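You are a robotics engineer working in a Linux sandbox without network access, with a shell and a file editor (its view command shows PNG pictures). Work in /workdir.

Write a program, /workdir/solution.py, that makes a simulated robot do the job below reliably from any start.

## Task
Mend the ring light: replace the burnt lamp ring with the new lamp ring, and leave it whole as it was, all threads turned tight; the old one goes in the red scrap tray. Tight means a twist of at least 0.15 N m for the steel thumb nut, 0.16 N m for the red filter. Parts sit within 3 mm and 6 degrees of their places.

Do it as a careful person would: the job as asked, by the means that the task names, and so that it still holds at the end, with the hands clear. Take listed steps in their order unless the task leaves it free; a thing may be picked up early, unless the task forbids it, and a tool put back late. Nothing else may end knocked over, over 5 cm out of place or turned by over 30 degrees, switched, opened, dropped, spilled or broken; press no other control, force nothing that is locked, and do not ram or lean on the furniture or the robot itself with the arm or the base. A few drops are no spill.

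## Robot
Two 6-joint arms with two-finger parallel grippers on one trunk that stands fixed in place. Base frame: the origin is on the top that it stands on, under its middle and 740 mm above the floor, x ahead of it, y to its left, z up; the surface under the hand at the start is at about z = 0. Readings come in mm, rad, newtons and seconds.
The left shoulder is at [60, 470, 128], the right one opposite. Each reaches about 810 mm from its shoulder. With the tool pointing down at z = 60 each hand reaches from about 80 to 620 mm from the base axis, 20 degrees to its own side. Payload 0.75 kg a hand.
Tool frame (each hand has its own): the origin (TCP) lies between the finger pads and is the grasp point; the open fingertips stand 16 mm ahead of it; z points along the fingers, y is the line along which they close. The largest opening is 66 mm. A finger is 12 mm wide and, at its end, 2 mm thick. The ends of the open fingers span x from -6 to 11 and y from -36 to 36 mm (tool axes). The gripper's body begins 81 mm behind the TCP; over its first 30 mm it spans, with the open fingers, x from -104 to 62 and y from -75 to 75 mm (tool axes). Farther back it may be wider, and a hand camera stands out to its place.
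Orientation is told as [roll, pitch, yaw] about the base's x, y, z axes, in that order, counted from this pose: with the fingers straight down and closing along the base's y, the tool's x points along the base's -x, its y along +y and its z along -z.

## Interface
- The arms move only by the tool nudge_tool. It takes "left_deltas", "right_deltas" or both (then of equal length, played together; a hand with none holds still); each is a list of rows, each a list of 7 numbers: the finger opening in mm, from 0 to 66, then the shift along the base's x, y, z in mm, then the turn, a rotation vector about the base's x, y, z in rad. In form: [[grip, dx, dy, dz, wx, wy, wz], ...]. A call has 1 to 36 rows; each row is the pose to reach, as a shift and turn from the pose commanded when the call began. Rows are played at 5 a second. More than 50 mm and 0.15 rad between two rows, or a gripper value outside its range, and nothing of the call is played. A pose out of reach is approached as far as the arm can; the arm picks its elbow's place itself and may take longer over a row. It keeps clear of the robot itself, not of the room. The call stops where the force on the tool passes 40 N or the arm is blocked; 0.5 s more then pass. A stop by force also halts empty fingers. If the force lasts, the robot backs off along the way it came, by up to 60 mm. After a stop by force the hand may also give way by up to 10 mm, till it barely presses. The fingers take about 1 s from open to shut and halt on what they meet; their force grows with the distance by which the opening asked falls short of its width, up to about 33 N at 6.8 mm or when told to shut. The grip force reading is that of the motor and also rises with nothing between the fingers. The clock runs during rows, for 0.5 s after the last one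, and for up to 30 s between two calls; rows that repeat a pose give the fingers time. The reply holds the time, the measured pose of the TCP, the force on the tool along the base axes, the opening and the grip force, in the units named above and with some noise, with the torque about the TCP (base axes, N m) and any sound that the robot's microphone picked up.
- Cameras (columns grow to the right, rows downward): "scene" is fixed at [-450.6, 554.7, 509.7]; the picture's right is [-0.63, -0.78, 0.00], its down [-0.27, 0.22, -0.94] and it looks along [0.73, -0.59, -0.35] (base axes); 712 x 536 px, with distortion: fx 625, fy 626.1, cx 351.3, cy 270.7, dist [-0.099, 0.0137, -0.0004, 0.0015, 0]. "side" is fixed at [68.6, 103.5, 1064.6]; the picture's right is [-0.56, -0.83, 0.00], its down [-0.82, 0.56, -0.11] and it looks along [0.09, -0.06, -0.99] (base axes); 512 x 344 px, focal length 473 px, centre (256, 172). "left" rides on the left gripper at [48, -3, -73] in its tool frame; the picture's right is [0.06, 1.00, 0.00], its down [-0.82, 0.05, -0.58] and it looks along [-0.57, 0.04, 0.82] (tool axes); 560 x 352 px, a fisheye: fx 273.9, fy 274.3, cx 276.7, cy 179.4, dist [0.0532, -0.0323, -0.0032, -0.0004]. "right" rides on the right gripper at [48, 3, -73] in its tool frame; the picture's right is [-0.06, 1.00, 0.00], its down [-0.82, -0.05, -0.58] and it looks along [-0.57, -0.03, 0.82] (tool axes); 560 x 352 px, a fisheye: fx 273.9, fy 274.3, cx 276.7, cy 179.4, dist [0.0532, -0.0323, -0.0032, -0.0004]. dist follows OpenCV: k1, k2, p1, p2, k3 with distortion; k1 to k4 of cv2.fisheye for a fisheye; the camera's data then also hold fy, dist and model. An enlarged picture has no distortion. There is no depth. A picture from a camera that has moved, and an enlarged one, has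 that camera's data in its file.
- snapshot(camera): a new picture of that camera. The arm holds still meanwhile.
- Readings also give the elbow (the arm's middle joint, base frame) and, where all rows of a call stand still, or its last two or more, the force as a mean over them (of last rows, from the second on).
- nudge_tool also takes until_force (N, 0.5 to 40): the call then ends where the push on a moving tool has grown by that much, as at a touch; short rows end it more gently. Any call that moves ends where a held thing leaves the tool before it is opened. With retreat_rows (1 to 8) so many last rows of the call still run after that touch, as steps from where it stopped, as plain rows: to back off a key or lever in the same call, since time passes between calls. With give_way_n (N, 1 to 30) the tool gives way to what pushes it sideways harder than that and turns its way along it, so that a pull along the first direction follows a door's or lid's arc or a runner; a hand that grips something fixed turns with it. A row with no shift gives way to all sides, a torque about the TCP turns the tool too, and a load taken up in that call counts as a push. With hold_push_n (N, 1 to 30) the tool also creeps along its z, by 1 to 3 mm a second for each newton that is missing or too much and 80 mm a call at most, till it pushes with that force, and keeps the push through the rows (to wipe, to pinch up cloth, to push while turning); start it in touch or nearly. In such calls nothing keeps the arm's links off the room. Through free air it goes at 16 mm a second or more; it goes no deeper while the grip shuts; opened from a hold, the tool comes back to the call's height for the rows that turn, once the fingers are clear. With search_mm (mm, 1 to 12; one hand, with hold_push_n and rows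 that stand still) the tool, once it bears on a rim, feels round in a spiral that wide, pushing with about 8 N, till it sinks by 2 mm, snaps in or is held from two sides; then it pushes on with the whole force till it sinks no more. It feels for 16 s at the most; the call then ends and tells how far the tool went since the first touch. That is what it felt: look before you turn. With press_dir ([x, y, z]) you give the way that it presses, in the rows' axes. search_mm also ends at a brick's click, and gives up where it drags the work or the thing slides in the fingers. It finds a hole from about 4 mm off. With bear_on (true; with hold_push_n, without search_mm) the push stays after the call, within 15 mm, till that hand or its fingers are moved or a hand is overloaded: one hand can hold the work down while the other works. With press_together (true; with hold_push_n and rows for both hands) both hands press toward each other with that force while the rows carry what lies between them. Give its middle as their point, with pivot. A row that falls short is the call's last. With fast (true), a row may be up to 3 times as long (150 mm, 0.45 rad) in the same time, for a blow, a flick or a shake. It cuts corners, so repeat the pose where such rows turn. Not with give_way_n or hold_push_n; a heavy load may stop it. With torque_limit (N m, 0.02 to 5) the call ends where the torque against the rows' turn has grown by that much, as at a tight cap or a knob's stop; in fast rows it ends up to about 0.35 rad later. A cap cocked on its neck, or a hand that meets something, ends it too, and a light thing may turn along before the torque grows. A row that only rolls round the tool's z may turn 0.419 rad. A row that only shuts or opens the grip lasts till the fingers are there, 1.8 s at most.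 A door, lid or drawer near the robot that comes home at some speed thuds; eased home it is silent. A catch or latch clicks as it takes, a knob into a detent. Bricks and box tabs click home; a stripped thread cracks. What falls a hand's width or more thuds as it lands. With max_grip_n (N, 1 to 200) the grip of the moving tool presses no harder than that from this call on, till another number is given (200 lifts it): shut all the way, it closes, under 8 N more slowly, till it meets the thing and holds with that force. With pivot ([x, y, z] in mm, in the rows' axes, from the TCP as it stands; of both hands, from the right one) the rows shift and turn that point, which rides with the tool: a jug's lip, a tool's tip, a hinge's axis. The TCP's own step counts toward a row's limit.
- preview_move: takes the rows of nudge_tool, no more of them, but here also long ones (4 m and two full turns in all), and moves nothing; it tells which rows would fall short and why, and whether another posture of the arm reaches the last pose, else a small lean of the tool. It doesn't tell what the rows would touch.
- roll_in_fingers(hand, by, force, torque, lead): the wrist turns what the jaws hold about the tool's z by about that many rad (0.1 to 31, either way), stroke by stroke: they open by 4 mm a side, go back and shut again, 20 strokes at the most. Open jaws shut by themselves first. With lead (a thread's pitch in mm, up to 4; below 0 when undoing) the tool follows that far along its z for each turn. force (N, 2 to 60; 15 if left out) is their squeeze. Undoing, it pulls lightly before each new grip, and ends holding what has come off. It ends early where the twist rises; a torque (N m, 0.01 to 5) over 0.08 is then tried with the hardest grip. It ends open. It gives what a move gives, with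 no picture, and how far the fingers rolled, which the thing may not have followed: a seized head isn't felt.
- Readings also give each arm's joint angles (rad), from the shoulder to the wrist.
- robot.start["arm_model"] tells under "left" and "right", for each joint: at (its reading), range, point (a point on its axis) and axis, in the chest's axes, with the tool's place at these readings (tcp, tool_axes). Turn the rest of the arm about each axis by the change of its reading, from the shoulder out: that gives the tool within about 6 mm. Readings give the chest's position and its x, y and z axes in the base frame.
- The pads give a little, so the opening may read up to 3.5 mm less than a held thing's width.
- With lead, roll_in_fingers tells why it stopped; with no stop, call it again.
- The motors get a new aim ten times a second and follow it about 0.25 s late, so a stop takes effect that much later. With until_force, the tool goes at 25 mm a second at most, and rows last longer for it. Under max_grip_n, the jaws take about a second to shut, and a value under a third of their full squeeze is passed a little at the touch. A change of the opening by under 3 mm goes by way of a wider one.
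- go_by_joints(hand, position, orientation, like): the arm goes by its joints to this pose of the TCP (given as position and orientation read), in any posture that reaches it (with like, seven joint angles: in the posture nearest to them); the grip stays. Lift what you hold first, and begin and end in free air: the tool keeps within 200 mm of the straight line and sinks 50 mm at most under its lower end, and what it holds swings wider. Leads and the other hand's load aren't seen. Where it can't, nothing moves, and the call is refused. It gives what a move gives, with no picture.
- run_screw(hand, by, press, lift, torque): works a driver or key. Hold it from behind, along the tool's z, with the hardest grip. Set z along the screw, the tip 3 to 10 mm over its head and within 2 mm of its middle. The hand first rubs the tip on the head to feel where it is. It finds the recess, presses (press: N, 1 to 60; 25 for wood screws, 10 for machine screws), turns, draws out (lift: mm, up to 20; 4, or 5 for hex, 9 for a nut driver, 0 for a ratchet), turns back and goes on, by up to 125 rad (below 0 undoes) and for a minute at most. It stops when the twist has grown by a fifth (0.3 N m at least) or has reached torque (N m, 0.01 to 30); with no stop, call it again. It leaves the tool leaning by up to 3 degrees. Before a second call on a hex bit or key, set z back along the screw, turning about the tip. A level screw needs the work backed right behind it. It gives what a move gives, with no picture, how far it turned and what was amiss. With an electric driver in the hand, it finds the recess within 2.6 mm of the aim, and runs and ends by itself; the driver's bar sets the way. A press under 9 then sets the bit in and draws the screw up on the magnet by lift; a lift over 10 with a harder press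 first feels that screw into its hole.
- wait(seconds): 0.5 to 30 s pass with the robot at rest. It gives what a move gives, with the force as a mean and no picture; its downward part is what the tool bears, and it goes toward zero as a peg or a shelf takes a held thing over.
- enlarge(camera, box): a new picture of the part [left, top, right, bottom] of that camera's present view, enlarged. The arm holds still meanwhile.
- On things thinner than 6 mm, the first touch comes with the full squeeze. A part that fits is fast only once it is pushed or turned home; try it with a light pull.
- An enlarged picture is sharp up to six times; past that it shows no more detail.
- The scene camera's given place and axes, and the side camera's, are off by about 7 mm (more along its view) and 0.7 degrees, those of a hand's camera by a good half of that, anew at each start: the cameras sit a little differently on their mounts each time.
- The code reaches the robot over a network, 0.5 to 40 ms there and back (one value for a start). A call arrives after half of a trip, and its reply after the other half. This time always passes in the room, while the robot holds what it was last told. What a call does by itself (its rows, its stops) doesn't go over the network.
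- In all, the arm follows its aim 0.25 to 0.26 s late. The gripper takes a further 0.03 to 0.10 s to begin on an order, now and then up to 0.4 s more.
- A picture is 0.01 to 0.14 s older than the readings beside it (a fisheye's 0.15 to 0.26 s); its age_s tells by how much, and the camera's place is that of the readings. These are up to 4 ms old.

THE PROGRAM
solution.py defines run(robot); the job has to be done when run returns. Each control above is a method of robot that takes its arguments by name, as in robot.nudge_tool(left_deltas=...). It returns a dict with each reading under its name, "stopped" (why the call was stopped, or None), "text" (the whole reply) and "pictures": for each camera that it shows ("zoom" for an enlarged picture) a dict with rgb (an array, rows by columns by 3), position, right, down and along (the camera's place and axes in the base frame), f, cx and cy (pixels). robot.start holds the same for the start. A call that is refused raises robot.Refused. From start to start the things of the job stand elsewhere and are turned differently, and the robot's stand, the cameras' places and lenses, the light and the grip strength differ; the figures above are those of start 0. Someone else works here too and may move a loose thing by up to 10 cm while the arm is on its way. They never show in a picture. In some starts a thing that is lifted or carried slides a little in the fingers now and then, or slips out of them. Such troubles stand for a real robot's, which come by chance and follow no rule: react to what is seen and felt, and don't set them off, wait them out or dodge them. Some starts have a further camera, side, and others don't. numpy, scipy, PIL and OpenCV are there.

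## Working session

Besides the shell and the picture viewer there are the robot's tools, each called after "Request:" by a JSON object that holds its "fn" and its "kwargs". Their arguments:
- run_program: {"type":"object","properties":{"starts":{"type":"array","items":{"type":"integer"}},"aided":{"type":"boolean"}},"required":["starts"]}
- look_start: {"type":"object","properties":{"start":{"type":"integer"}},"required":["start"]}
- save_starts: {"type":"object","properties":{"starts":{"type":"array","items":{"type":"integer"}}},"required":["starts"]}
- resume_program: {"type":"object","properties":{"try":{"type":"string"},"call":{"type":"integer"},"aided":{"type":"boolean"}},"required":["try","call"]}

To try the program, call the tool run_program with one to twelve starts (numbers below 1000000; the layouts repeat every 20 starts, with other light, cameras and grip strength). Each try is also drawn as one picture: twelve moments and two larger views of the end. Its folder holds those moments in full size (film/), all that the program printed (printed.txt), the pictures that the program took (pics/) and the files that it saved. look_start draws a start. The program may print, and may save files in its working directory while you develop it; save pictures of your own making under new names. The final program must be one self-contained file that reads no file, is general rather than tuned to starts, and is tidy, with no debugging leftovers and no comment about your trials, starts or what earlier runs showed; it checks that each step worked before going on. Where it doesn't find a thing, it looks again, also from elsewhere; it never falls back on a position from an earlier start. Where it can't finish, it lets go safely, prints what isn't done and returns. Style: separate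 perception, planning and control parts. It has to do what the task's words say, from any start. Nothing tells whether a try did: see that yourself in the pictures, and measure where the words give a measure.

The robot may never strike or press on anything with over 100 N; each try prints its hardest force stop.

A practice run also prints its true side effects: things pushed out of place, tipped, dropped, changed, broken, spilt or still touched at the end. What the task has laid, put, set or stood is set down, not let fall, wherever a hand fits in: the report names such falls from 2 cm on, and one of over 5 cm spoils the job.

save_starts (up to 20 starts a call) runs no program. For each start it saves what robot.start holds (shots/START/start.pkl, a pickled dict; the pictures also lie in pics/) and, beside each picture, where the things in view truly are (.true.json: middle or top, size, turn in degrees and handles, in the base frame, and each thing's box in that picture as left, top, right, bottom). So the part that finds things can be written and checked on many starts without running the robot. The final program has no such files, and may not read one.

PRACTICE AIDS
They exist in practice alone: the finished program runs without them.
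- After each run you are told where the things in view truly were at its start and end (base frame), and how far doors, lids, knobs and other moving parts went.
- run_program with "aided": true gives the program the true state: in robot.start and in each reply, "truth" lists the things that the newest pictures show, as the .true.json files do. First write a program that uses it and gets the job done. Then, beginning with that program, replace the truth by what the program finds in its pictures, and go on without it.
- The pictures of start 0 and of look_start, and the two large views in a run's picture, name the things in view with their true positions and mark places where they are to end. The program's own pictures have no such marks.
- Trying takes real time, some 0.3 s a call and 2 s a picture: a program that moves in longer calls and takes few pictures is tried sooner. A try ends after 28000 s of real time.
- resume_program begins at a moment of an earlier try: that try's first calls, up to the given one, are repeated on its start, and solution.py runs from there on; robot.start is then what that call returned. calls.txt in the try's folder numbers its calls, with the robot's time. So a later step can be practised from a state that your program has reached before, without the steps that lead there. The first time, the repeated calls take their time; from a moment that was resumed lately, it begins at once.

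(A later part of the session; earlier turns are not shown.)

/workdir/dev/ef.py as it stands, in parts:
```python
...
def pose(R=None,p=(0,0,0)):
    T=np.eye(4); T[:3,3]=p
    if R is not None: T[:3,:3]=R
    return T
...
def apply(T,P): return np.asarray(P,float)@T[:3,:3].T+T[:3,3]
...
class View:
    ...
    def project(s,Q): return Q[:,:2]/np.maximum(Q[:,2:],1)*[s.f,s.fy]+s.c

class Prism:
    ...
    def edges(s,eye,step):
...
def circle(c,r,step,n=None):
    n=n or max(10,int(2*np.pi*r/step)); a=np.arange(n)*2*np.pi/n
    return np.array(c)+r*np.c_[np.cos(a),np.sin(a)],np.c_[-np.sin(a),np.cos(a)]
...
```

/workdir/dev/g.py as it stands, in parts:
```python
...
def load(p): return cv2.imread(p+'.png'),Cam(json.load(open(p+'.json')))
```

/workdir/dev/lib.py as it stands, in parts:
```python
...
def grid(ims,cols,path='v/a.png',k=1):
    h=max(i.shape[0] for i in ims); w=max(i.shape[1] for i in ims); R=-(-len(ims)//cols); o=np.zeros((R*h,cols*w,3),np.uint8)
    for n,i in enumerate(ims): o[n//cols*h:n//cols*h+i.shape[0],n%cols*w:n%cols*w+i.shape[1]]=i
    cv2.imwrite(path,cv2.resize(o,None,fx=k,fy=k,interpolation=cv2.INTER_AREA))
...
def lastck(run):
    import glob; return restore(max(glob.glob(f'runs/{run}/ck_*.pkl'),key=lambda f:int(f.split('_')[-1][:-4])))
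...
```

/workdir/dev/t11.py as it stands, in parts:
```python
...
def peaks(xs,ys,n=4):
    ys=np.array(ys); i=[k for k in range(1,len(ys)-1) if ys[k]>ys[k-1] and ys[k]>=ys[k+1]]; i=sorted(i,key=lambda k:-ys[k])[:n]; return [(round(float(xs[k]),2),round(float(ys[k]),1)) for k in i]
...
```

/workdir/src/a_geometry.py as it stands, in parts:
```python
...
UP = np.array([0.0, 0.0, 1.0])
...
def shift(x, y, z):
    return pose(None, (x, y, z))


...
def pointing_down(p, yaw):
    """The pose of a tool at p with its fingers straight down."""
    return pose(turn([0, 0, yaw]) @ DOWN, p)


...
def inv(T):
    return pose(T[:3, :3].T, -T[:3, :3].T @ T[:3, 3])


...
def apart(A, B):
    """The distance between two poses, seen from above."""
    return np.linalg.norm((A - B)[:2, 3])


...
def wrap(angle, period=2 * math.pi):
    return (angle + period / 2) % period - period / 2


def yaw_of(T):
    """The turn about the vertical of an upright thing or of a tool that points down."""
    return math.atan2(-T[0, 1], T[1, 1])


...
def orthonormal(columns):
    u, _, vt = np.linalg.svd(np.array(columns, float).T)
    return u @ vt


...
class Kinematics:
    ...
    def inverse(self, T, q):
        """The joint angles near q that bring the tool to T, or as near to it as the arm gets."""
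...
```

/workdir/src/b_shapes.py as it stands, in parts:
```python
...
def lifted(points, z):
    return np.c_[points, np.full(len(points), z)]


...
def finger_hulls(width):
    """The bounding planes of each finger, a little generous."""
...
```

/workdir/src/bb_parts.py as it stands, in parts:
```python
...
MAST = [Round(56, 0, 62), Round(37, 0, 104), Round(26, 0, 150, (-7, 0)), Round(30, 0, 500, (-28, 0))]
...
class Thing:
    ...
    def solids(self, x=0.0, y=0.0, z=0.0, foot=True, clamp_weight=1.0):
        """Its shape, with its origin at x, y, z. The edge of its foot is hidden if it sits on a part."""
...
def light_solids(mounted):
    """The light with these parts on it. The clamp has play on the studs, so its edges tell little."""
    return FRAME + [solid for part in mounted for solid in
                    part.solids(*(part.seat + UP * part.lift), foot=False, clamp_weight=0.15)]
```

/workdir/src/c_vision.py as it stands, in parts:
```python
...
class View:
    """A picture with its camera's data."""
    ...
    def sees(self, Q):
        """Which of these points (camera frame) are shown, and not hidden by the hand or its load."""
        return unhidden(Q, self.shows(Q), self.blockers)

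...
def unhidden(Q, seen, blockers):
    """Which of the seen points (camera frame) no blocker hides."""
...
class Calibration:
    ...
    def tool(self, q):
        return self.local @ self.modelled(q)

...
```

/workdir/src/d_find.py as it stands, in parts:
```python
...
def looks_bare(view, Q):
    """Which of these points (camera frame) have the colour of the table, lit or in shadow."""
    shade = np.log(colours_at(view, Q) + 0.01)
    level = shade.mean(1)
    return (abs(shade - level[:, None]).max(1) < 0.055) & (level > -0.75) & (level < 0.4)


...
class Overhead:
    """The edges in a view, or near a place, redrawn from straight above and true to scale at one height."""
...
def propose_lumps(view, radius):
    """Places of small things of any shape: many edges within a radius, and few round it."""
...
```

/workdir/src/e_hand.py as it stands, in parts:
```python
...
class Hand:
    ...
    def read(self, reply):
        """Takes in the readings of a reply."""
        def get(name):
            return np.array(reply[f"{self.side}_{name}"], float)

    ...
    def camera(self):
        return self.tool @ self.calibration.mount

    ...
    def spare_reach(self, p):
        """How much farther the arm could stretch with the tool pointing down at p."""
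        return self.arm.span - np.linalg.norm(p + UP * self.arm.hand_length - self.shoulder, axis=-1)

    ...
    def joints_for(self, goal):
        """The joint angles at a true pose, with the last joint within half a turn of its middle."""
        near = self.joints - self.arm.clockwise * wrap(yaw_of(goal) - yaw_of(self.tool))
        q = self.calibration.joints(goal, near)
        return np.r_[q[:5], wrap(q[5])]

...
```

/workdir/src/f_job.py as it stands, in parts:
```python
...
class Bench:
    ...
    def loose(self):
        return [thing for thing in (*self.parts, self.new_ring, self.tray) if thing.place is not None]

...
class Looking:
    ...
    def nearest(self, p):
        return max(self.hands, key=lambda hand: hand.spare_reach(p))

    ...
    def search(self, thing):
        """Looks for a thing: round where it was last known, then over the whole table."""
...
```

```bash
cd /workdir; sed -n 330,470p runs/037_start4/log.txt | grep -v "ways\|sight " | cut -c1-150; sed -n 197,240p runs/037_start4/log.txt | grep ways | cut -c1-90 | awk '{printf "%s | ", $0} END {print ""}' | tr -s ' '
```

```text
 349  494    find left thumb nut [352.1  72.6   0. ]/37 tilt 1.57 [([201.0, 83.0, 12.0], -90.0, 90), ([260.0, 37.0, 125.0], -90.0, 0)]
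 350  506    travel left [324.9 108.4 200. ]/-53 [-0.8 -1.4  0.7] 
 352  506    find left thumb nut None tilt 1.57 [([201.0, 83.0, 12.0], -90.0, 90), ([260.0, 37.0, 125.0], -90.0, 0)]
 353  509    travel left [346.7 117.1 200. ]/-99 [-1.4  0.8 -0. ] 
 355  509    find left thumb nut None tilt 1.57 [([201.0, 83.0, 12.0], -90.0, 90), ([260.0, 37.0, 125.0], -90.0, 0)]
 356  514    travel left [307.5  78.  200. ]/-7 [1.2 0.8 0.5] 
 358  514    find left thumb nut None tilt 1.57 [([201.0, 83.0, 12.0], -90.0, 90), ([260.0, 37.0, 125.0], -90.0, 0)]
 359  519    travel left [330. 420. 300.]/-0 [ 0.8 -0.1 -0.3] 
 372  519    find left thumb nut None tilt 1.57 [([201.0, 83.0, 12.0], -90.0, 90), ([260.0, 37.0, 125.0], -90.0, 0)]
 374  532    travel right [ 200. -110.  290.]/35 [ 1.8 -2.6  0.9] 
 387  532    find left thumb nut [551.2 254.6   0. ]/-132 tilt 0.79 [([201.0, 83.0, 12.0], -90.0, 90), ([260.0, 37.0, 125.0], -90.0, 0)]
 389  546    travel left [346.7 272.4 200. ]/-23 [-2.1  1.1 -0.3] 
 391  546    find left thumb nut None tilt 0.79 [([201.0, 83.0, 12.0], -90.0, 90), ([260.0, 37.0, 125.0], -90.0, 0)]
 392  550    travel left [346.7 297.3 200. ]/-69 [ 0.  -0.4  0.2] 
 394  550    find left thumb nut None tilt 0.79 [([201.0, 83.0, 12.0], -90.0, 90), ([260.0, 37.0, 125.0], -90.0, 0)]
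 395  555    travel left [346.7 238.2 200. ]/23 [ 0.8 -0.5  0.4] 
 397  555    find left thumb nut None tilt 0.79 [([201.0, 83.0, 12.0], -90.0, 90), ([260.0, 37.0, 125.0], -90.0, 0)]
 399  562    travel right [ 290. -210.  320.]/-0 [ 1.9 -0.8  1. ] 
 412  562    find left thumb nut None tilt 0.79 [([201.0, 83.0, 12.0], -90.0, 90), ([260.0, 37.0, 125.0], -90.0, 0)]
 413  573    travel right [ 100. -220.  320.]/-0 [ 2.2  0.7 -1.2] 
 426  573    find left thumb nut [201.   82.3   0. ]/86 tilt 1.57 [([201.0, 83.0, 12.0], -90.0, 90), ([260.0, 37.0, 125.0], -90.0, 0)]
 428  589    travel left [184.7 124.2 200. ]/-69 [-0.6  1.8 -0.2] 
 430  589    find left thumb nut [202.2  81.9   0. ]/94 tilt 1.57 [([201.0, 83.0, 12.0], -90.0, 90), ([260.0, 37.0, 125.0], -90.0, 0)]
 431  593    travel left [219.7 123.3 200. ]/-115 [-0.7 -0.6 -0.3] 
 433  593    find left thumb nut [198.4  80.5   0. ]/88 tilt 1.57 [([201.0, 83.0, 12.0], -90.0, 90), ([260.0, 37.0, 125.0], -90.0, 0)]
 434  599    travel left [159.6  99.8 200. ]/-23 [ 0.3 -0.1 -0.1] 
 436  599    find left thumb nut [199.9  80.2   0. ]/90 tilt 1.57 [([201.0, 83.0, 12.0], -90.0, 90), ([260.0, 37.0, 125.0], -90.0, 0)]
 436  599  > fetch left left thumb nut
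 437  602   travel left [183.7 122.2 200. ]/-69 [-1.7 -0.2  0.3] 
 439  602   find left thumb nut [199.6  80.2   0. ]/94 tilt 1.57 [([201.0, 83.0, 12.0], -90.0, 90), ([260.0, 37.0, 125.0], -90.0, 0)]
 440  606   travel left [218.7 121.1 200. ]/-115 [ 0.1 -0.5 -0.1] 
 442  606   find left thumb nut [197.8  80.3   0. ]/88 tilt 1.57 [([201.0, 83.0, 12.0], -90.0, 90), ([260.0, 37.0, 125.0], -90.0, 0)]
 443  611   travel left [158.5  97.9 200. ]/-23 [1.1 1.2 0.1] 
 445  611   find left thumb nut [201.9  79.5   0. ]/90 tilt 1.57 [([201.0, 83.0, 12.0], -90.0, 90), ([260.0, 37.0, 125.0], -90.0, 0)]
 445  611   > pick_up left left thumb nut
 446  616    travel left [195.1  79.4  62. ]/0 [ 0.9 -0.8  1.6] lean 0.65
 449  617    find left thumb nut [199.8  78.4   0. ]/90 tilt 1.57 [([201.0, 83.0, 12.0], -90.0, 90), ([260.0, 37.0, 125.0], -90.0, 0)]
 450  619    travel left [193.   78.3  40.8]/0 [-0.6  0.5 -0.1] lean 0.65
 452  619    find left thumb nut [200.6  78.5   0. ]/92 tilt 1.57 [([201.0, 83.0, 12.0], -90.0, 90), ([260.0, 37.0, 125.0], -90.0, 0)]
 453  622    settle 1.2 True [-0.4 -0.1  0.5]
 455  624    push [ 0.5  0.1 -0.5] [193.6  78.3  55. ] yaw 0 w 22.5 F [ 0.   1.4 -0.6] tw 0.03
 456  624    grip [  -0.    57.2 -169.7   -0.     2.1   -1.8] w 22.5 at [200.4  78.4  34.9] [([201.0, 84.0, 48.0], -90.0, 90), ([260.0, 37.0, 125.0], 
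 456  624   > park left [left]
 457  632    travel left [310.1 198.6 170. ]/-90 [ 1.7 -0.2  0.9] lean 0.65
 459  637    travel left [310.  236.9  62. ]/-90 [1.2 0.7 0.4] lean 0.65
 460  637    grip [  -0.    57.2 -169.7   -0.     2.1   -1.8] w 22.5 at [308.9 229.3  41.5] [([310.0, 235.0, 52.0], -179.0, 90), ([260.0, 37.0, 125.0]
 462  640    push [-0.8  0.2 -0.6] [310.7 236.7  25.7] yaw -90 w 22.5 F [-0.4 -0.3 -0.8] tw 0.04
 463  641    push [-1.1  0.6 -0.6] [311.  236.3  23.7] yaw -90 w 22.5 F [ 2.2  1.  -0.2] tw -0.03
 464  643    push [-1.3  0.7 -0. ] [311.2 236.2  21.1] yaw -90 w 22.5 F [-2.5 -0.3  0.3] tw 0.05
 465  644    push [-1.2  0.7 -0.8] [311.1 236.2  19.8] yaw -90 w 22.7 F [-2.3  0.9  0.8] tw 0.00
 466  645    push [-1.9  1.4 -2.9] [311.8 235.6  19.9] yaw -89 w 22.7 F [-1.5  0.3  2. ] tw 0.03
 467  646    push [-2.3  1.2 -4.7] [312.1 235.8  19.8] yaw -90 w 22.7 F [-3.5  3.9  9. ] tw -0.01
 467  646    touch True -0.3 [-3.5  3.9  9. ]
 469  649    push [-1.3  0.7 -0.5] [313.8 235.3  62.5] yaw -90 w 33.3 F [ 0.3 -0.7 -0.4] tw -0.04
 471  649    find left thumb nut [313.4 229.1   0. ]/0 tilt 1.57 [([315.0, 235.0, 12.0], -179.0, 90), ([260.0, 37.0, 125.0], -90.0, 0)]
 471  649    lower_to [310. 230.   0.]/-180 True
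 471  649   > pick_up left left thumb nut
 473  660    travel left [313.3 232.1  62. ]/90 [-0.6  1.  -1.5] 
 476  661    find left thumb nut None tilt 1.57 [([315.0, 235.0, 12.0], -179.0, 90), ([260.0, 37.0, 125.0], -90.0, 0)]
 476  661    > search left thumb nut
 477  668     travel left [280.1 259.4 250. ]/-42 [-0.1 -1.  -0.6] 
 490  668     find left thumb nut [312.8 232.2   0. ]/3 tilt 1.57 [([315.0, 235.0, 12.0], -179.0, 90), ([260.0, 37.0, 125.0], -90.0, 0)]
 491  678     travel left [279.3 262.4 200. ]/-42 [-0.4 -0.5  0.4] 
 215 382 ways [303. 42.] e0 t0.0 None | 216 382 ways [341. -14.] e9 t0.8 [329.5 -24.4 0. ]/-126 | 217 382 ways [326. 98.] e19 t0.8 [322.7 99.3 0. ]/-125 | 218 382 ways [53. 9.] e0 t0.0 None | 219 382 ways [213. 31.] e2 t0.8 [241. 33.3 0. ]/-132 | 220 382 ways [ 541. -223.] e21 t0.8 [ 518.8 -202.4 0. ]/-117 | 221 382 ways [ 278. -201.] e0 t0.0 None | 222 382 ways [214. 138.] e17 t1.6 [219.9 127.8 0. ]/-0 | 223 382 ways [405. 105.] e13 t0.8 [427.9 138.3 0. ]/-101 | 224 382 ways [550. 223.] e65 t0.8 [583.4 187.1 0. ]/51 | 225 382 ways [ 539. -253.] e26 t0.8 [ 515.2 -276.1 0. ]/-151 | 226 382 ways [ 540. -237.] e27 t0.8 [ 520.8 -206.8 0. ]/-122 | 229 394 ways [298. -15.] e0 t0.0 None | 230 394 ways [309. 7.] e0 t0.0 None | 231 394 ways [249. -26.] e0 t0.0 None | 232 394 ways [10. 1.] e3 t0.8 [ 4. -22.6 0. ]/136 | 233 394 ways [236. 75.] e19 t0.8 [199.2 82.6 0. ]/112 | 234 394 ways [261. 10.] e8 t0.8 [223.7 32.9 0. ]/-155 | 235 394 ways [ 398. -100.] e0 t0.0 None | 236 394 ways [ 182. -206.] e0 t0.0 None | 237 394 ways [404. 106.] e27 t0.8 [423.5 117.8 0. ]/-91 | 238 394 ways [ -94. -108.] e14 t0.8 [ -75.2 -100. 0. ]/0 | 239 394 ways [-43. -44.] e0 t0.0 None | 240 394 ways [ 229. -147.] e0 t0.0 None | 243 407 ways [331. 43.] e0 t0.0 None | 244 407 ways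 [53. 24.] e0 t0.0 None | 245 407 ways [340. 76.] e0 t0.0 None | 246 407 ways [490. 460.] e0 t0.0 None | 247 407 ways [425. 510.] e0 t0.0 None | 248 407 ways [304. 9.] e3 t0.8 [332. -14.5 0. ]/-117 | 249 407 ways [354. 123.] e2 t0.8 [346. 130.4 0. ]/-68 | 250 407 ways [476. 450.] e0 t0.0 None | 251 407 ways [-32. -89.] e9 t0.0 [-15.6 -76.5 0. ]/-0 | 252 407 ways [214. 26.] e0 t0.8 [242.1 65.6 0. ]/-132 | 253 407 ways [214. 133.] e5 t0.8 [246.7 103.9 0. ]/-90 | 254 407 ways [ -6. -65.] e10 t0.8 [-15.6 -75.3 0. ]/139 | 
```

```bash
cd /workdir; ls runs/037_start4/pics | grep png | tr '\n' ' ' | cut -c1-1500; echo; cat runs/037_start4/pics/627_left.json; echo; cat src/c_vision.py | sed -n 1,140p
```

```text
000_left.png 000_right.png 000_scene.png 000_side.png 006_left.png 009_left.png 010_zoom.png 011_zoom.png 014_zoom.png 017_zoom.png 019_left.png 022_left.png 024_left.png 028_right.png 029_zoom.png 030_zoom.png 033_zoom.png 036_zoom.png 039_right.png 041_right.png 044_right.png 051_zoom.png 054_zoom.png 104_zoom.png 107_left.png 109_zoom.png 118_zoom.png 121_zoom.png 123_zoom.png 129_zoom.png 137_zoom.png 138_zoom.png 144_zoom.png 146_left.png 147_zoom.png 148_zoom.png 149_zoom.png 150_zoom.png 151_zoom.png 152_zoom.png 153_zoom.png 154_zoom.png 155_zoom.png 156_zoom.png 157_zoom.png 158_zoom.png 161_left.png 162_zoom.png 164_left.png 165_zoom.png 167_left.png 168_zoom.png 172_zoom.png 173_zoom.png 175_zoom.png 176_zoom.png 180_zoom.png 183_left.png 185_zoom.png 195_zoom.png 196_zoom.png 199_zoom.png 200_zoom.png 202_zoom.png 203_zoom.png 209_zoom.png 211_left.png 213_zoom.png 223_zoom.png 226_zoom.png 228_zoom.png 232_zoom.png 240_zoom.png 241_zoom.png 246_zoom.png 249_left.png 250_zoom.png 251_zoom.png 252_zoom.png 253_zoom.png 254_zoom.png 255_zoom.png 256_zoom.png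 257_zoom.png 258_zoom.png 259_zoom.png 260_zoom.png 261_zoom.png 263_left.png 264_zoom.png 265_zoom.png 266_zoom.png 267_zoom.png 268_zoom.png 269_zoom.png 270_zoom.png 271_zoom.png 272_zoom.png 273_zoom.png 274_zoom.png 275_zoom.png 278_left.png 279_zoom.png 280_zoom.png 281_zoom.png 282_zoom.png 283_zoom.png 284_zoom.png 285_zoom.png 286_zoom.png 287_zoom.png 288_zoom.png 289_zoom.png 290_zoom.png 292_left.png

{"position": [223.9, 226.0, 271.5], "right": [-0.127, 0.9917, -0.0162], "down": [0.8244, 0.1147, 0.5543], "along": [0.5515, 0.0571, -0.8322], "f": 273.9, "cx": 276.7, "cy": 179.4, "fy": 274.3, "dist": [0.0532, -0.0323, -0.0032, -0.0004], "model": "fisheye", "age_s": 0.219}
# ======================================================================================
# Perception
# ======================================================================================

class View:
    """A picture with its camera's data."""

    def __init__(self, picture):
        self.rgb = np.ascontiguousarray(picture["rgb"])
        self.focal = np.array([picture["f"], picture.get("fy", picture["f"])])
        self.centre = np.array([picture["cx"], picture["cy"]])
        self.model, self.dist = picture.get("model"), picture.get("dist")
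        axes = orthonormal([picture["right"], picture["down"], picture["along"]])
        self.camera = pose(axes, picture["position"])
        self.tone = cv2.GaussianBlur(16 * np.sqrt(self.rgb.astype(np.float32) + 8), (0, 0), 0.8)
        self.smooth = cv2.GaussianBlur(self.rgb.astype(np.float32), (0, 0), 1.2)
        self.blockers, self.table = [], None

    def project(self, Q):
        """The pixels of points given in the camera's frame."""
        if self.model == "fisheye":
            r = np.maximum(np.hypot(Q[:, 0], Q[:, 1]), 1e-9)
            a = np.minimum(np.arctan2(r, Q[:, 2]), 1.3)
            bent = a * (1 + sum(k * a ** (2 * i + 2) for i, k in enumerate(self.dist)))
            return Q[:, :2] * (bent / r)[:, None] * self.focal + self.centre
        flat = Q[:, :2] / np.maximum(Q[:, 2:], 1)
        if self.model is not None:
            r2 = np.minimum((flat ** 2).sum(1, keepdims=True), 1.5)
            flat = flat * (1 + self.dist[0] * r2 + self.dist[1] * r2 ** 2)
        return flat * self.focal + self.centre

    def shows(self, Q, border=4):
        """Which of these points (camera frame) fall within the picture."""
        u = self.project(Q)
        size = np.array(self.rgb.shape[1::-1])
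        ahead = Q[:, 2] > np.maximum(5, 0.56 * np.linalg.norm(Q, axis=1))
        return ahead & (u > border).all(1) & (u < size - 1 - border).all(1)

    def sees(self, Q):
        """Which of these points (camera frame) are shown, and not hidden by the hand or its load."""
        return unhidden(Q, self.shows(Q), self.blockers)

    def edge_peaks(self, pixels, normals, reach):
        """Where, and how strongly, the picture changes along a normal through each pixel."""
        offsets = np.arange(-reach - 2.0, reach + 2.5)
        tangents = np.c_[-normals[:, 1], normals[:, 0]]
        profile = 0
        for beside in (-2, 0, 2):
            at = (pixels + beside * tangents)[:, None] + offsets[:, None] * normals[:, None]
            profile = profile + cv2.remap(self.tone, at.astype(np.float32), None, cv2.INTER_LINEAR,
                                          borderMode=cv2.BORDER_REPLICATE) / 3
        slope = np.linalg.norm(profile[:, 2:] - profile[:, :-2], axis=2) / 2
        before, here, after = slope[:, :-2], slope[:, 1:-1], slope[:, 2:]
        peak = (here > before) & (here >= after)
        fraction = 0.5 * (before - after) / np.minimum(before - 2 * here + after, -1e-6)
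        return offsets[2:-2] + np.where(peak, fraction, 0), np.where(peak, here, 0)


def hidden(points, eye, planes):
    """Which points a convex solid hides from an eye."""
    a = points @ planes[:, :3].T + planes[:, 3]
    b = planes[:, :3] @ eye + planes[:, 3]
    with np.errstate(divide="ignore", invalid="ignore"):
        crossing = a / (a - b)
    enter = np.where(a > b, crossing, -np.inf).max(1)
    leave = np.where(a < b, crossing, np.inf).min(1)
    return (np.maximum(enter, 0.004) < np.minimum(leave, 1)) & ~((a > 0) & (b > 0)).any(1)


def unhidden(Q, seen, blockers):
    """Which of the seen points (camera frame) no blocker hides."""
    seen = seen.copy()
    for planes in blockers:
        rest = np.flatnonzero(seen)
        seen[rest[hidden(Q[rest], np.zeros(3), planes)]] = False
    return seen


def screens(solids, T):
    """The solids of a thing at T (camera frame), as planes that may hide other things."""
    return [solid.planes @ inv(T) for solid in solids]


def visible_edges(view, solids, T, blockers, step):
    """Edge points of a thing at T (camera frame) that the view shows, with directions and weights."""
    eye = inv(T)[:3, 3]
    found = [(i, *solid.edges(eye, step)) for i, solid in enumerate(solids) if solid.weight]
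    owner = np.concatenate([np.full(len(points), i) for i, points, _ in found])
    P, D = (np.concatenate([entry[k] for entry in found]) for k in (1, 2))
    Q = apply(T, P)
    seen = view.shows(Q)
    for i, solid in enumerate(solids):
        others = np.flatnonzero(seen & (owner != i))
        seen[others[hidden(P[others], eye, solid.planes)]] = False
    seen = unhidden(Q, seen, blockers)
    return P[seen], D[seen], np.array([solid.weight for solid in solids])[owner[seen]]


@dataclass
class Fit:
    """A thing's pose in a camera's frame, the share of its edges found, and the pose's weight."""

    T: np.ndarray
    score: float = 0.0
    information: np.ndarray = None

    def whitener(self, floor):
        covariance = np.linalg.inv(self.information) + np.diag(floor ** 2)
        return np.linalg.cholesky(np.linalg.inv(covariance)).T


FINE = (3, 2, 1.3, 1)
NEAR = (10, 7, 5) + FINE
FAR = (25, 16) + NEAR


def fit_edges(view, solids, expected, sigma, blockers=(), scales=NEAR, pivot=(0, 0, 0),
              start=None, step=2.0):
    """Draws a model onto the picture's edges, from coarse to fine scales (in pixels)."""
    T = expected if start is None else start
    pivot, prior = np.array(pivot, float), np.diag(1 / sigma ** 2)
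    for scale in scales:
        P, D, weights = visible_edges(view, solids, T, blockers, step)
        if len(P) < 12:
            return Fit(T)
        Q = apply(T, P)
        pixels = view.project(Q)
        along = view.project(Q + 0.2 * D @ T[:3, :3].T) - pixels
        length = np.maximum(np.linalg.norm(along, axis=1), 1e-9)
        normals = np.c_[along[:, 1], -along[:, 0]] / length[:, None]
        weights = weights * np.minimum(1, length / 0.2 * Q[:, 2] / view.focal[0])
        offsets, slope = view.edge_peaks(pixels, normals, int(2.5 * scale + 1))
        rank = slope / np.maximum(slope.max(1, keepdims=True), 1e-6)
        strength = slope ** 2 / (slope ** 2 + 25) * np.sqrt(np.minimum(1, rank + 0.05))
        for _ in range(4):
            Q = apply(T, P)
            misses = offsets - ((view.project(Q) - pixels) * normals).sum(1, keepdims=True)
            likely = strength * np.exp(-0.5 * (misses / scale) ** 2)
            total = likely.sum(1)
            residual = (likely * misses).sum(1) / np.maximum(total, 1e-9)
```

```bash
cd /workdir; for r in runs/*; do if [ -f $r/log.txt ]; then n=$(grep -c "search.*thumb nut" $r/log.txt); [ "$n" != 0 ] && echo "$r $n $(ls $r/log.pkl 2>/dev/null | wc -l) $(ls $r/pics | wc -l) $(grep -c 'find.*nut.*\[(\[' $r/log.txt)"; fi; done; sed -n 1,150p src/b_shapes.py; df -h /workdir | tail -1
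```

```text
runs/021_start56 1 1 0 2
runs/022_start50 5 1 0 30
runs/022_start68 1 1 0 7
runs/023_start75 1 1 0 8
runs/024_start46 1 1 0 31
runs/025_start83 4 1 0 104
runs/025_start88 2 1 0 17
runs/029_start1 2 1 0 45
runs/029_start10 6 1 0 97
runs/029_start3 2 1 0 107
runs/029_start4 2 1 0 49
runs/029_start6 2 1 0 80
runs/029_start7 1 1 0 33
runs/030_start1 10 1 0 197
runs/030_start2 5 1 0 76
runs/030_start5 2 1 0 31
runs/030_start6 12 1 0 210
runs/030_start8 13 1 0 242
runs/030_start9 11 1 0 147
runs/032_start130 3 1 0 28
runs/032_start133 1 1 0 11
runs/033_start138 1 1 0 9
runs/035_start156 1 1 0 27
runs/036_start156 1 1 198 27
runs/037_start1 4 1 586 72
runs/037_start10 5 0 742 67
runs/037_start156 4 0 780 60
runs/037_start158 5 0 724 68
runs/037_start2 3 0 858 43
runs/037_start3 4 0 746 68
runs/037_start4 7 0 738 67
runs/037_start5 1 1 296 34
runs/037_start6 3 0 706 77
runs/037_start7 2 0 796 66
runs/037_start8 1 1 146 12
runs/037_start9 2 0 730 96
# ======================================================================================
# Shapes
# ======================================================================================

def circle(centre, radius, count):
    """Points on a circle and the tangents there."""
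    a = np.arange(count) * 2 * math.pi / count
    return np.array(centre) + radius * np.c_[np.cos(a), np.sin(a)], np.c_[-np.sin(a), np.cos(a)]


def lifted(points, z):
    return np.c_[points, np.full(len(points), z)]


class Prism:
    """A convex solid with upright sides; bores are (x, y, radius). Its edges count by weight."""

    def __init__(self, outline, z0, z1, bores=(), weight=1.0, foot=True):
        self.outline = np.array(outline, float)
        self.z0, self.z1, self.bores, self.weight, self.foot = z0, z1, bores, weight, foot
        sides = np.roll(self.outline, -1, 0) - self.outline
        self.lengths = np.linalg.norm(sides, axis=1)
        self.tangents = sides / self.lengths[:, None]
        self.normals = np.c_[self.tangents[:, 1], -self.tangents[:, 0]]
        walls = np.c_[lifted(self.normals, 0), -(self.normals * self.outline).sum(1)]
        self.planes = np.r_[walls, [[0, 0, 1, -z1], [0, 0, -1, z0]]]

    def rim(self, step):
        counts = np.maximum(1, np.round(self.lengths / step)).astype(int)
        side = np.repeat(np.arange(len(counts)), counts)
        along = np.concatenate([(np.arange(n) + 0.5) / n for n in counts]) * self.lengths[side]
        return self.outline[side] + self.tangents[side] * along[:, None], self.tangents[side]

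    def flanks(self, eye):
        facing = ((eye[:2] - self.outline) * self.normals).sum(1) > 0
        return self.outline[facing != np.roll(facing, 1)]

    def edges(self, eye, step):
        """Points on the edges that face an eye, and the edges' directions there."""
        rim, tangents = self.rim(step)
        facing = ((eye[:2] - rim) * np.c_[tangents[:, 1], -tangents[:, 0]]).sum(1) > 0
        found = []
        for z, face_seen, wanted in ((self.z1, eye[2] > self.z1, True),
                                     (self.z0, eye[2] < self.z0, self.foot or eye[2] < self.z0)):
            seen = (facing | face_seen) & wanted
            found.append((lifted(rim[seen], z), lifted(tangents[seen], 0)))
            for x, y, radius in self.bores if face_seen else ():
                points, along = circle((x, y), radius, max(14, int(2 * math.pi * radius / step)))
                found.append((lifted(points, z), lifted(along, 0)))
        heights = np.arange(self.z0 + step / 2, self.z1 - step / 4, step)
        for corner in self.flanks(eye):
            found.append((np.c_[np.tile(corner, (len(heights), 1)), heights],
                          np.tile(UP, (len(heights), 1))))
        return tuple(np.concatenate(column) for column in zip(*found))


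class Round(Prism):
    """An upright cylinder."""

    def __init__(self, radius, z0, z1, at=(0, 0), bore=0, **options):
        self.centre, self.radius = np.array(at, float), radius
        bores = [(*at, bore)] if bore else ()
        super().__init__(circle(at, radius, 18)[0], z0, z1, bores, **options)

    def rim(self, step):
        return circle(self.centre, self.radius, max(10, int(2 * math.pi * self.radius / step)))

    def flanks(self, eye):
        towards = eye[:2] - self.centre
        distance = np.linalg.norm(towards)
        if distance <= self.radius:
            return []
        a = math.atan2(towards[1], towards[0]) + np.array([-1, 1]) * math.acos(self.radius / distance)
        return self.centre + self.radius * np.c_[np.cos(a), np.sin(a)]


class Knurled(Round):
    """A cylinder with upright ridges."""

    def flanks(self, eye):
        ridges = circle(self.centre, self.radius, 20)[0]
        return ridges[((eye[:2] - ridges) * (ridges - self.centre)).sum(1) > 0]


class Wire:
    """Straight edges that hide nothing."""

    weight = 1.0
    planes = np.array([[0.0, 0.0, 0.0, 1.0]])

    def __init__(self, segments):
        self.segments = np.array(segments, float)

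    def edges(self, eye, step):
        points, directions = [], []
        for a, b in self.segments:
            length = np.linalg.norm(b - a)
            along = np.linspace(0.1, 0.9, max(4, int(2 * length / step)))
            points.append(a + (b - a) * along[:, None])
            directions.append(np.tile((b - a) / length, (len(along), 1)))
        return np.concatenate(points), np.concatenate(directions)


class Moved:
    """A solid that is given another pose within its thing's frame."""

    def __init__(self, solid, T):
        self.solid, self.T = solid, T
        self.weight, self.planes = solid.weight, solid.planes @ inv(T)

    def edges(self, eye, step):
        points, directions = self.solid.edges(apply(inv(self.T), eye), step)
        return apply(self.T, points), directions @ self.T[:3, :3].T


def block(half_x, half_y, z0, z1, **options):
    corners = [(half_x, -half_y), (half_x, half_y), (-half_x, half_y), (-half_x, -half_y)]
    return Prism(corners, z0, z1, **options)


def lozenge(z0, z1, **options):
    """The outline that the lamp clamp and the shelf under the rings share."""
    half = [(26, -14), (26, 14), (10, 52.9), (-10, 52.9)]
    return Prism(half + [(-x, -y) for x, y in half], z0, z1, **options)


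# The gripper, in its tool frame.
TIP = 16.0              # the fingertips stand this far ahead of the TCP
WIDEST = 66.0


def finger_edges(width):
    """The edges of the two fingers that the hand's camera sees in outline."""
    edges = [[(8.5, -0.18, 16), (-1.4, -0.18, 16.1)],
             [(-1.6, -0.15, 15.7), (-14.5, 3.43, -19.6)],
             [(8.63, 1.9, 15.1), (15.8, 17.37, -20.4)]]
    return [Wire([[(x, side * (width / 2 + y), z) for x, y, z in edge]
                  for edge in edges for side in (1, -1)])]


def finger_hulls(width):
    """The bounding planes of each finger, a little generous."""
    levels = ((17, (-3.5, 10.5), (-0.8, 3)), (-45, (-27, 25), (3, 30)), (-80, (-33, 37), (3, 30)))
    hulls = []
    for side in (1, -1):
        corners = [(x, side * (width / 2 + y), z) for z, xs, ys in levels for x in xs for y in ys]
        hulls.append(np.unique(ConvexHull(corners).equations.round(6), axis=0))
    return hulls


/dev/vda        252G  6.0G   76G   8% /ls: cannot access 'runs/021_start56/pics': No such file or directory
ls: cannot access 'runs/022_start50/pics': No such file or directory
ls: cannot access 'runs/022_start68/pics': No such file or directory
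ls: cannot access 'runs/023_start75/pics': No such file or directory
ls: cannot access 'runs/024_start46/pics': No such file or directory
ls: cannot access 'runs/025_start83/pics': No such file or directory
ls: cannot access 'runs/025_start88/pics': No such file or directory
ls: cannot access 'runs/029_start1/pics': No such file or directory
ls: cannot access 'runs/029_start10/pics': No such file or directory
ls: cannot access 'runs/029_start3/pics': No such file or directory
ls: cannot access 'runs/029_start4/pics': No such file or directory
ls: cannot access 'runs/029_start6/pics': No such file or directory
ls: cannot access 'runs/029_start7/pics': No such file or directory
ls: cannot access 'runs/030_start1/pics': No such file or directory
ls: cannot access 'runs/030_start2/pics': No such file or directory
ls: cannot access 'runs/030_start5/pics': No such file or directory
ls: cannot access 'runs/030_start6/pics': No such file or directory
ls: cannot access 'runs/030_start8/pics': No such file or directory
ls: cannot access 'runs/030_start9/pics': No such file or directory
ls: cannot access 'runs/032_start130/pics': No such file or directory
ls: cannot access 'runs/032_start133/pics': No such file or directory
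ls: cannot access 'runs/033_start138/pics': No such file or directory
ls: cannot access 'runs/035_start156/pics': No such file or directory
```

```bash
cd /workdir; cat > dev/ds.py <<'EOF'
# dataset of wide pictures with the true place of a loose nut
exec(open('dev/lib.py').read())
import glob,re,json
def dataset():
    out=[]
    for run in sorted(glob.glob('runs/03[6-9]*')+glob.glob('runs/04*')):
        if not os.path.isdir(run+'/pics') or not glob.glob(run+'/ck_*'): continue
        j=lastck(run[5:]); L=open(run+'/log.txt').read().split('\n'); ev=[]; tr=None; lost=None
        for l in L:
            m=re.search(r'DROPPED at \[([^\]]*)\]',l)
            if m: lost=np.array(m[1].split(),float)
            m=re.search(r'travel (\w+) \[([^\]]*)\]/(-?\d+)',l)
            if m: tr=(m[1],np.array(m[2].split(),float),float(m[3]),int(l.split()[0]))
            elif ' find ' in l and 'nut' in l and tr and tr[1][2]>=199:
                T=[eval(t) for t in re.findall(r'\(\[[-\d., ]+\], [-\d.]+, \d+\)',l)]; T=[t for t in T if 0<t[0][2]<40]
                if T: ev.append((tr,T[0],lost))
                tr=None
        F=sorted(glob.glob(run+'/pics/*_left.json')+glob.glob(run+'/pics/*_right.json'),key=lambda f:int(os.path.basename(f).split('_')[0])); k=0
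        for f in F:
            if k>=len(ev): break
            side=f.split('_')[-1][:-5]; h=j.hands[side=='right']; d=json.load(open(f))
            cam=pose(orthonormal([d['right'],d['down'],d['along']]),d['position'])
            d0=json.load(open(run+f'/pics/000_{side}.json'))
            m0=h.calibration.given if hasattr(h.calibration,'given') else h.calibration.nominal
            rd=cam@inv(m0); q=h.arm.inverse(rd,h.joints_for(pointing_down(rd[:3,3],yaw_of(rd)))); tool=h.calibration.tool(q)
            (s,p,yaw,n),t,lost=ev[k]
            if s==side and np.linalg.norm(tool[:3,3]-p)<20 and abs(wrap(yaw_of(tool)-math.radians(yaw)))<.1 and int(os.path.basename(f).split('_')[0])>=n:
                out.append(dict(run=run[5:],n=n,file=f,cam=tool@h.calibration.mount,truth=t,lost=lost,side=side)); k+=1
        print(run,k,len(ev))
    return out
def dsview(e,j):
    d=json.load(open(e['file'])); d['rgb']=cv2.imread(e['file'][:-4]+'png')[...,::-1]; v=View(d); h=j.hands[e['side']=='right']
    v.camera,v.table=e['cam'],h.table; v.fingers=[p@h.calibration.mount for p in finger_hulls(60)]; v.blockers=list(v.fingers); return v
if __name__=='__main__': pickle.dump(dataset(),open('dev/ds.pkl','wb'))
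EOF
sed -n '/class Calibration/,$p' src/c_vision.py
```

```text
class Calibration:
    """Learns from pictures where a hand truly is for given joint readings.

    Its unknowns are the joints' zero errors, the camera's seat on the hand and a shift of the
    whole arm. What they leave unexplained in the last picture is kept as a local correction.
    """

    PRIOR = np.r_[np.full(6, 0.04), spread(0.4, 4), 20, 20, 5]
    PIVOT = np.array([0.0, 0.0, 100.0])

    def __init__(self, arm, mount):
        self.arm, self.nominal_mount = arm, mount
        self.x = np.zeros(15)
        self.fingers, self.sightings, self.local = None, [], np.eye(4)

    @property
    def mount(self):
        return self.nominal_mount @ twist(self.x[6:12])

    def modelled(self, q, x=None):
        x = self.x if x is None else x
        return shift(*x[12:]) @ self.arm.forward(q + x[:6])

    def tool(self, q):
        return self.local @ self.modelled(q)

    def joints(self, T, near):
        """The joint angles at a true pose. They are sought from a bent elbow, so that it keeps its side."""
        goal, first = shift(*-self.x[12:]) @ inv(self.local) @ T, near + self.x[:6]
        first[2] = max(first[2], 0.8)
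        return self.arm.inverse(goal, first) - self.x[:6]

    def add_fingers(self, fit):
        self.fingers = fit.T, fit.whitener(spread(0.6, 0.1))
        self.solve()

    def add_sighting(self, q, fit, place):
        """Takes in that a thing whose place is known was seen at joint angles q."""
        if len(self.sightings) < 14 and all(abs(q - old[0]).max() > 0.1 for old in self.sightings):
            self.sightings.append((q, fit.T, fit.whitener(spread(0.2, 0.8)), place))
            self.solve()
        self.local = place @ inv(fit.T) @ inv(self.modelled(q) @ self.mount)

    def solve(self):
        """Fits the unknowns to all that has been seen."""
        def residuals(x):
            mount = self.nominal_mount @ twist(x[6:12])
            rows = [x / self.PRIOR]
            if self.fingers:
                rows.append(self.fingers[1] @ gap(self.fingers[0], inv(mount)))
            for q, seen, whitener, place in self.sightings:
                rows.append(whitener @ gap(seen, inv(self.modelled(q, x) @ mount) @ place, self.PIVOT))
            return np.concatenate(rows)

        self.x = least_squares(residuals, self.x, x_scale=self.PRIOR, loss="soft_l1", f_scale=2.5,
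                               max_nfev=12).x
```

```bash
cd /workdir; sed -i "s/m0=h.calibration.given if hasattr(h.calibration,'given') else h.calibration.nominal/m0=h.calibration.nominal_mount/" dev/ds.py; time python3 dev/ds.py
```

```text
runs/037_start1 36 36
runs/037_start10 11 11
runs/037_start156 49 49
runs/037_start158 36 49
runs/037_start2 40 40
runs/037_start3 15 15
runs/037_start4 48 48
runs/037_start5 26 26
runs/037_start6 48 48
runs/037_start7 55 55
runs/037_start8 8 8
runs/037_start9 58 58
real	0m6.484s
user	0m4.438s
sys	0m0.377s
```

```bash
cd /workdir; cat > dev/t76.py <<'EOF'
__name__='x'; exec(open('dev/ds.py').read())
E=pickle.load(open('dev/ds.pkl','rb')); J={}
def known(b):
    s=[(x,b.mast) for x in MAST]+[(x,b.light) for x in light_solids(b.mounted)]
    return s+[(t.solids()[0],t.place) for t in b.loose() if t.kind!='nut']
def lumps2(view,radius,kn,pen=0.5,dbg=False):
    o=Overhead(view,radius); eye=view.camera[:3,3]; shape=o.edges.shape[:2]
    covered,drawn=np.zeros((2,*shape),np.uint8)
    for solid,T in kn:
        rays=apply(T,np.array([lifted(solid.outline,z) for z in (solid.z0,min(solid.z1,0.8*eye[2]))]))-eye
        cells=np.int32(((eye[:2]+rays[...,:2]*(radius-eye[2])/rays[...,2:]-o.corner)/o.cell)[...,::-1].copy())
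        hull=cv2.convexHull(cells.reshape(-1,2))
        for m in (covered,drawn)[:1+(solid.z1>30 or solid.lengths.max()<80)]: cv2.fillConvexPoly(m,hull,1)
        cv2.polylines(drawn,[*cells,hull],True,1,int(7/o.cell))
    g=np.indices((shape[0]//4,shape[1]//4)); Q=apply(inv(view.camera),lifted(o.corner+(g.reshape(2,-1).T*4+1.5)*o.cell,radius)); seen=view.sees(Q); taken=0.4*~seen; taken[seen]=~looks_bare(view,Q[seen])
    taken=cv2.resize(np.float32(taken).reshape(g.shape[1:]),shape)*((covered|drawn)==0)
    e=np.linalg.norm(o.edges,axis=2)*(drawn==0)
    half=int(2*radius/o.cell); r=np.hypot(*np.mgrid[-half:half+1,-half:half+1])*o.cell/radius
    inner,outer=r<1.15,(r>1.45)&(r<2)
    sc=cv2.filter2D(e,-1,inner/inner.sum()-1.5*outer/outer.sum())
    half=int(3.2*radius/o.cell); r=np.hypot(*np.mgrid[-half:half+1,-half:half+1])*o.cell/radius; ring=(r>2)&(r<3.2)
    sc-=pen*cv2.filter2D(taken,-1,ring/ring.sum())
    if dbg: return o,e,taken,sc
    return [np.r_[p,0] for _,p in o.peaks(sc,0.05,100)]
if not globals().get('NORUN'):
  R=[]
  for i,e in enumerate(E):
    if i%int(sys.argv[1]): continue
    j=J.get(e['run']) or J.setdefault(e['run'],lastck(e['run'])); v=dsview(e,j); b=j.bench; t=np.array(e['truth'][0]); kn=known(b)
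    Q=apply(inv(v.camera),np.array([t])); vis=unhidden(Q,v.sees(Q),[s.planes@inv(inv(v.camera)@T) for s,T in kn])[0] and np.linalg.norm((t-v.camera[:3,3])[:2])<1.3*v.camera[2,3]
    if not vis: continue
    ok=lambda p: j.nearest(p).spare_reach(p)>-80 and apart(b.light,shift(*p))<480
    rk=[]
    for P in (propose_lumps(v,11.4),lumps2(v,11.4,kn,0),lumps2(v,11.4,kn,.3),lumps2(v,11.4,kn,.6)):
        P=[p for p in P if ok(p)]; rk.append(next((k for k,p in enumerate(P) if np.linalg.norm((p-t)[:2])<22),99))
    R.append(rk)
    if min(rk[2:])>3: print(i,e['run'],e['n'],e['truth'],rk)
  R=np.array(R); print(len(R),[(R<k).mean(0) for k in (1,3,6,12)])
EOF
time python3 dev/t76.py 2
```

```text
0 037_start1 117 ([232.0, -22.0, 16.0], 26.0, 0) [99, 51, 15, 12]
4 037_start1 140 ([232.0, -22.0, 16.0], 26.0, 0) [55, 70, 24, 18]
8 037_start1 165 ([232.0, -22.0, 16.0], 26.0, 0) [99, 26, 5, 4]
12 037_start1 190 ([232.0, -22.0, 16.0], 26.0, 0) [99, 38, 11, 11]
18 037_start1 230 ([232.0, -22.0, 16.0], 26.0, 0) [26, 46, 15, 12]
20 037_start1 236 ([232.0, -22.0, 16.0], 26.0, 0) [99, 35, 10, 8]
22 037_start1 242 ([232.0, -22.0, 16.0], 26.0, 0) [99, 26, 6, 4]
26 037_start1 338 ([180.0, 48.0, 8.0], 13.0, 0) [99, 99, 99, 99]
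164 037_start2 457 ([348.0, -16.0, 16.0], 135.0, 0) [99, 34, 20, 16]
170 037_start2 541 ([348.0, -16.0, 16.0], 135.0, 0) [99, 10, 5, 5]
176 037_start3 206 ([442.0, -1.0, 8.0], 49.0, 0) [99, 99, 99, 99]
208 037_start4 389 ([201.0, 83.0, 12.0], -90.0, 90) [2, 10, 7, 7]
224 037_start4 518 ([315.0, 235.0, 12.0], -179.0, 90) [11, 11, 7, 4]
228 037_start4 545 ([315.0, 235.0, 12.0], -179.0, 90) [10, 11, 7, 4]
236 037_start5 135 ([263.0, 149.0, 9.0], -158.0, 12) [99, 2, 17, 21]
238 037_start5 163 ([263.0, 149.0, 9.0], -158.0, 12) [99, 99, 99, 12]
242 037_start5 195 ([263.0, 149.0, 9.0], -158.0, 12) [99, 33, 12, 14]
254 037_start5 243 ([263.0, 149.0, 9.0], -158.0, 12) [99, 99, 19, 17]
258 037_start5 263 ([263.0, 149.0, 9.0], -158.0, 12) [99, 99, 4, 4]
260 037_start5 269 ([263.0, 149.0, 9.0], -158.0, 12) [99, 52, 5, 5]
274 037_start6 271 ([71.0, 40.0, 11.0], -53.0, 44) [99, 99, 99, 99]
276 037_start6 363 ([275.0, 197.0, 8.0], 85.0, 180) [99, 99, 99, 99]
280 037_start6 388 ([275.0, 197.0, 8.0], 85.0, 180) [33, 36, 11, 7]
284 037_start6 411 ([275.0, 197.0, 8.0], 85.0, 180) [99, 99, 99, 99]
288 037_start6 434 ([275.0, 197.0, 8.0], 85.0, 180) [99, 76, 19, 14]
292 037_start6 457 ([275.0, 197.0, 8.0], 85.0, 180) [99, 65, 99, 99]
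296 037_start6 480 ([275.0, 197.0, 8.0], 85.0, 180) [59, 59, 27, 13]
306 037_start6 561 ([275.0, 197.0, 8.0], 85.0, 180) [99, 99, 99, 99]
308 037_start6 567 ([275.0, 197.0, 8.0], 85.0, 180) [99, 99, 99, 99]
310 037_start7 130 ([381.0, 115.0, 11.0], 12.0, 44) [36, 36, 15, 15]
312 037_start7 158 ([381.0, 115.0, 11.0], 12.0, 44) [50, 21, 10, 10]
316 037_start7 183 ([381.0, 115.0, 11.0], 12.0, 44) [99, 20, 13, 10]
330 037_start7 285 ([381.0, 115.0, 11.0], 12.0, 44) [99, 23, 12, 10]
332 037_start7 302 ([381.0, 115.0, 11.0], 12.0, 44) [28, 31, 15, 17]
344 037_start7 455 ([38.0, 72.0, 11.0], 138.0, 50) [3, 5, 8, 9]
362 037_start7 587 ([38.0, 72.0, 11.0], 138.0, 50) [99, 13, 7, 6]
372 037_start9 127 ([363.0, 152.0, 11.0], 128.0, 45) [99, 26, 15, 12]
382 037_start9 203 ([363.0, 152.0, 11.0], 128.0, 45) [23, 22, 17, 17]
386 037_start9 264 ([363.0, 152.0, 11.0], 128.0, 45) [17, 11, 9, 8]
388 037_start9 281 ([363.0, 152.0, 11.0], 128.0, 45) [99, 9, 6, 6]
390 037_start9 287 ([363.0, 152.0, 11.0], 128.0, 45) [99, 12, 6, 7]
392 037_start9 293 ([363.0, 152.0, 11.0], 128.0, 45) [99, 99, 99, 99]
396 037_start9 343 ([313.0, 235.0, 11.0], -122.0, 45) [16, 13, 7, 5]
402 037_start9 388 ([310.0, 232.0, 11.0], -122.0, 45) [15, 11, 6, 4]
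408 037_start9 458 ([311.0, 233.0, 11.0], -113.0, 45) [13, 12, 8, 6]
426 037_start9 666 ([310.0, 233.0, 11.0], -108.0, 45) [14, 11, 6, 4]
123 [array([0.02, 0.11, 0.24, 0.26]), array([0.1 , 0.28, 0.49, 0.56]), array([0.23, 0.41, 0.63, 0.71]), array([0.41, 0.65, 0.79, 0.81])]
real	2m0.703s
user	2m31.594s
sys	0m7.768s
```

```bash
cd /workdir; cat > dev/t77.py <<'EOF'
NORUN=1; exec(open('dev/t76.py').read())
ims=[]
for i in map(int,sys.argv[1:]):
    e=E[i]; j=lastck(e['run']); v=dsview(e,j); b=j.bench; t=np.array(e['truth'][0])
    ok=lambda p: j.nearest(p).spare_reach(p)>-80 and apart(b.light,shift(*p))<480
    P=[p for p in lumps2(v,11.4,known(b),.6) if ok(p)][:10]; im=v.rgb[...,::-1].copy()
    for k,p in enumerate(P):
        u=v.project(apply(inv(v.camera),np.array([p+UP*11])))[0].astype(int); cv2.circle(im,tuple(u),12,(0,255,255),1); cv2.putText(im,str(k),tuple(u+[10,0]),0,.45,(0,255,255),1)
    u=v.project(apply(inv(v.camera),np.array([t])))[0].astype(int); cv2.circle(im,tuple(u),18,(0,255,0),1); ims.append(im)
grid(ims,2,k=1.2)
EOF
python3 dev/t77.py 426 276 306 176 310 274
```

```text
(no output)
```

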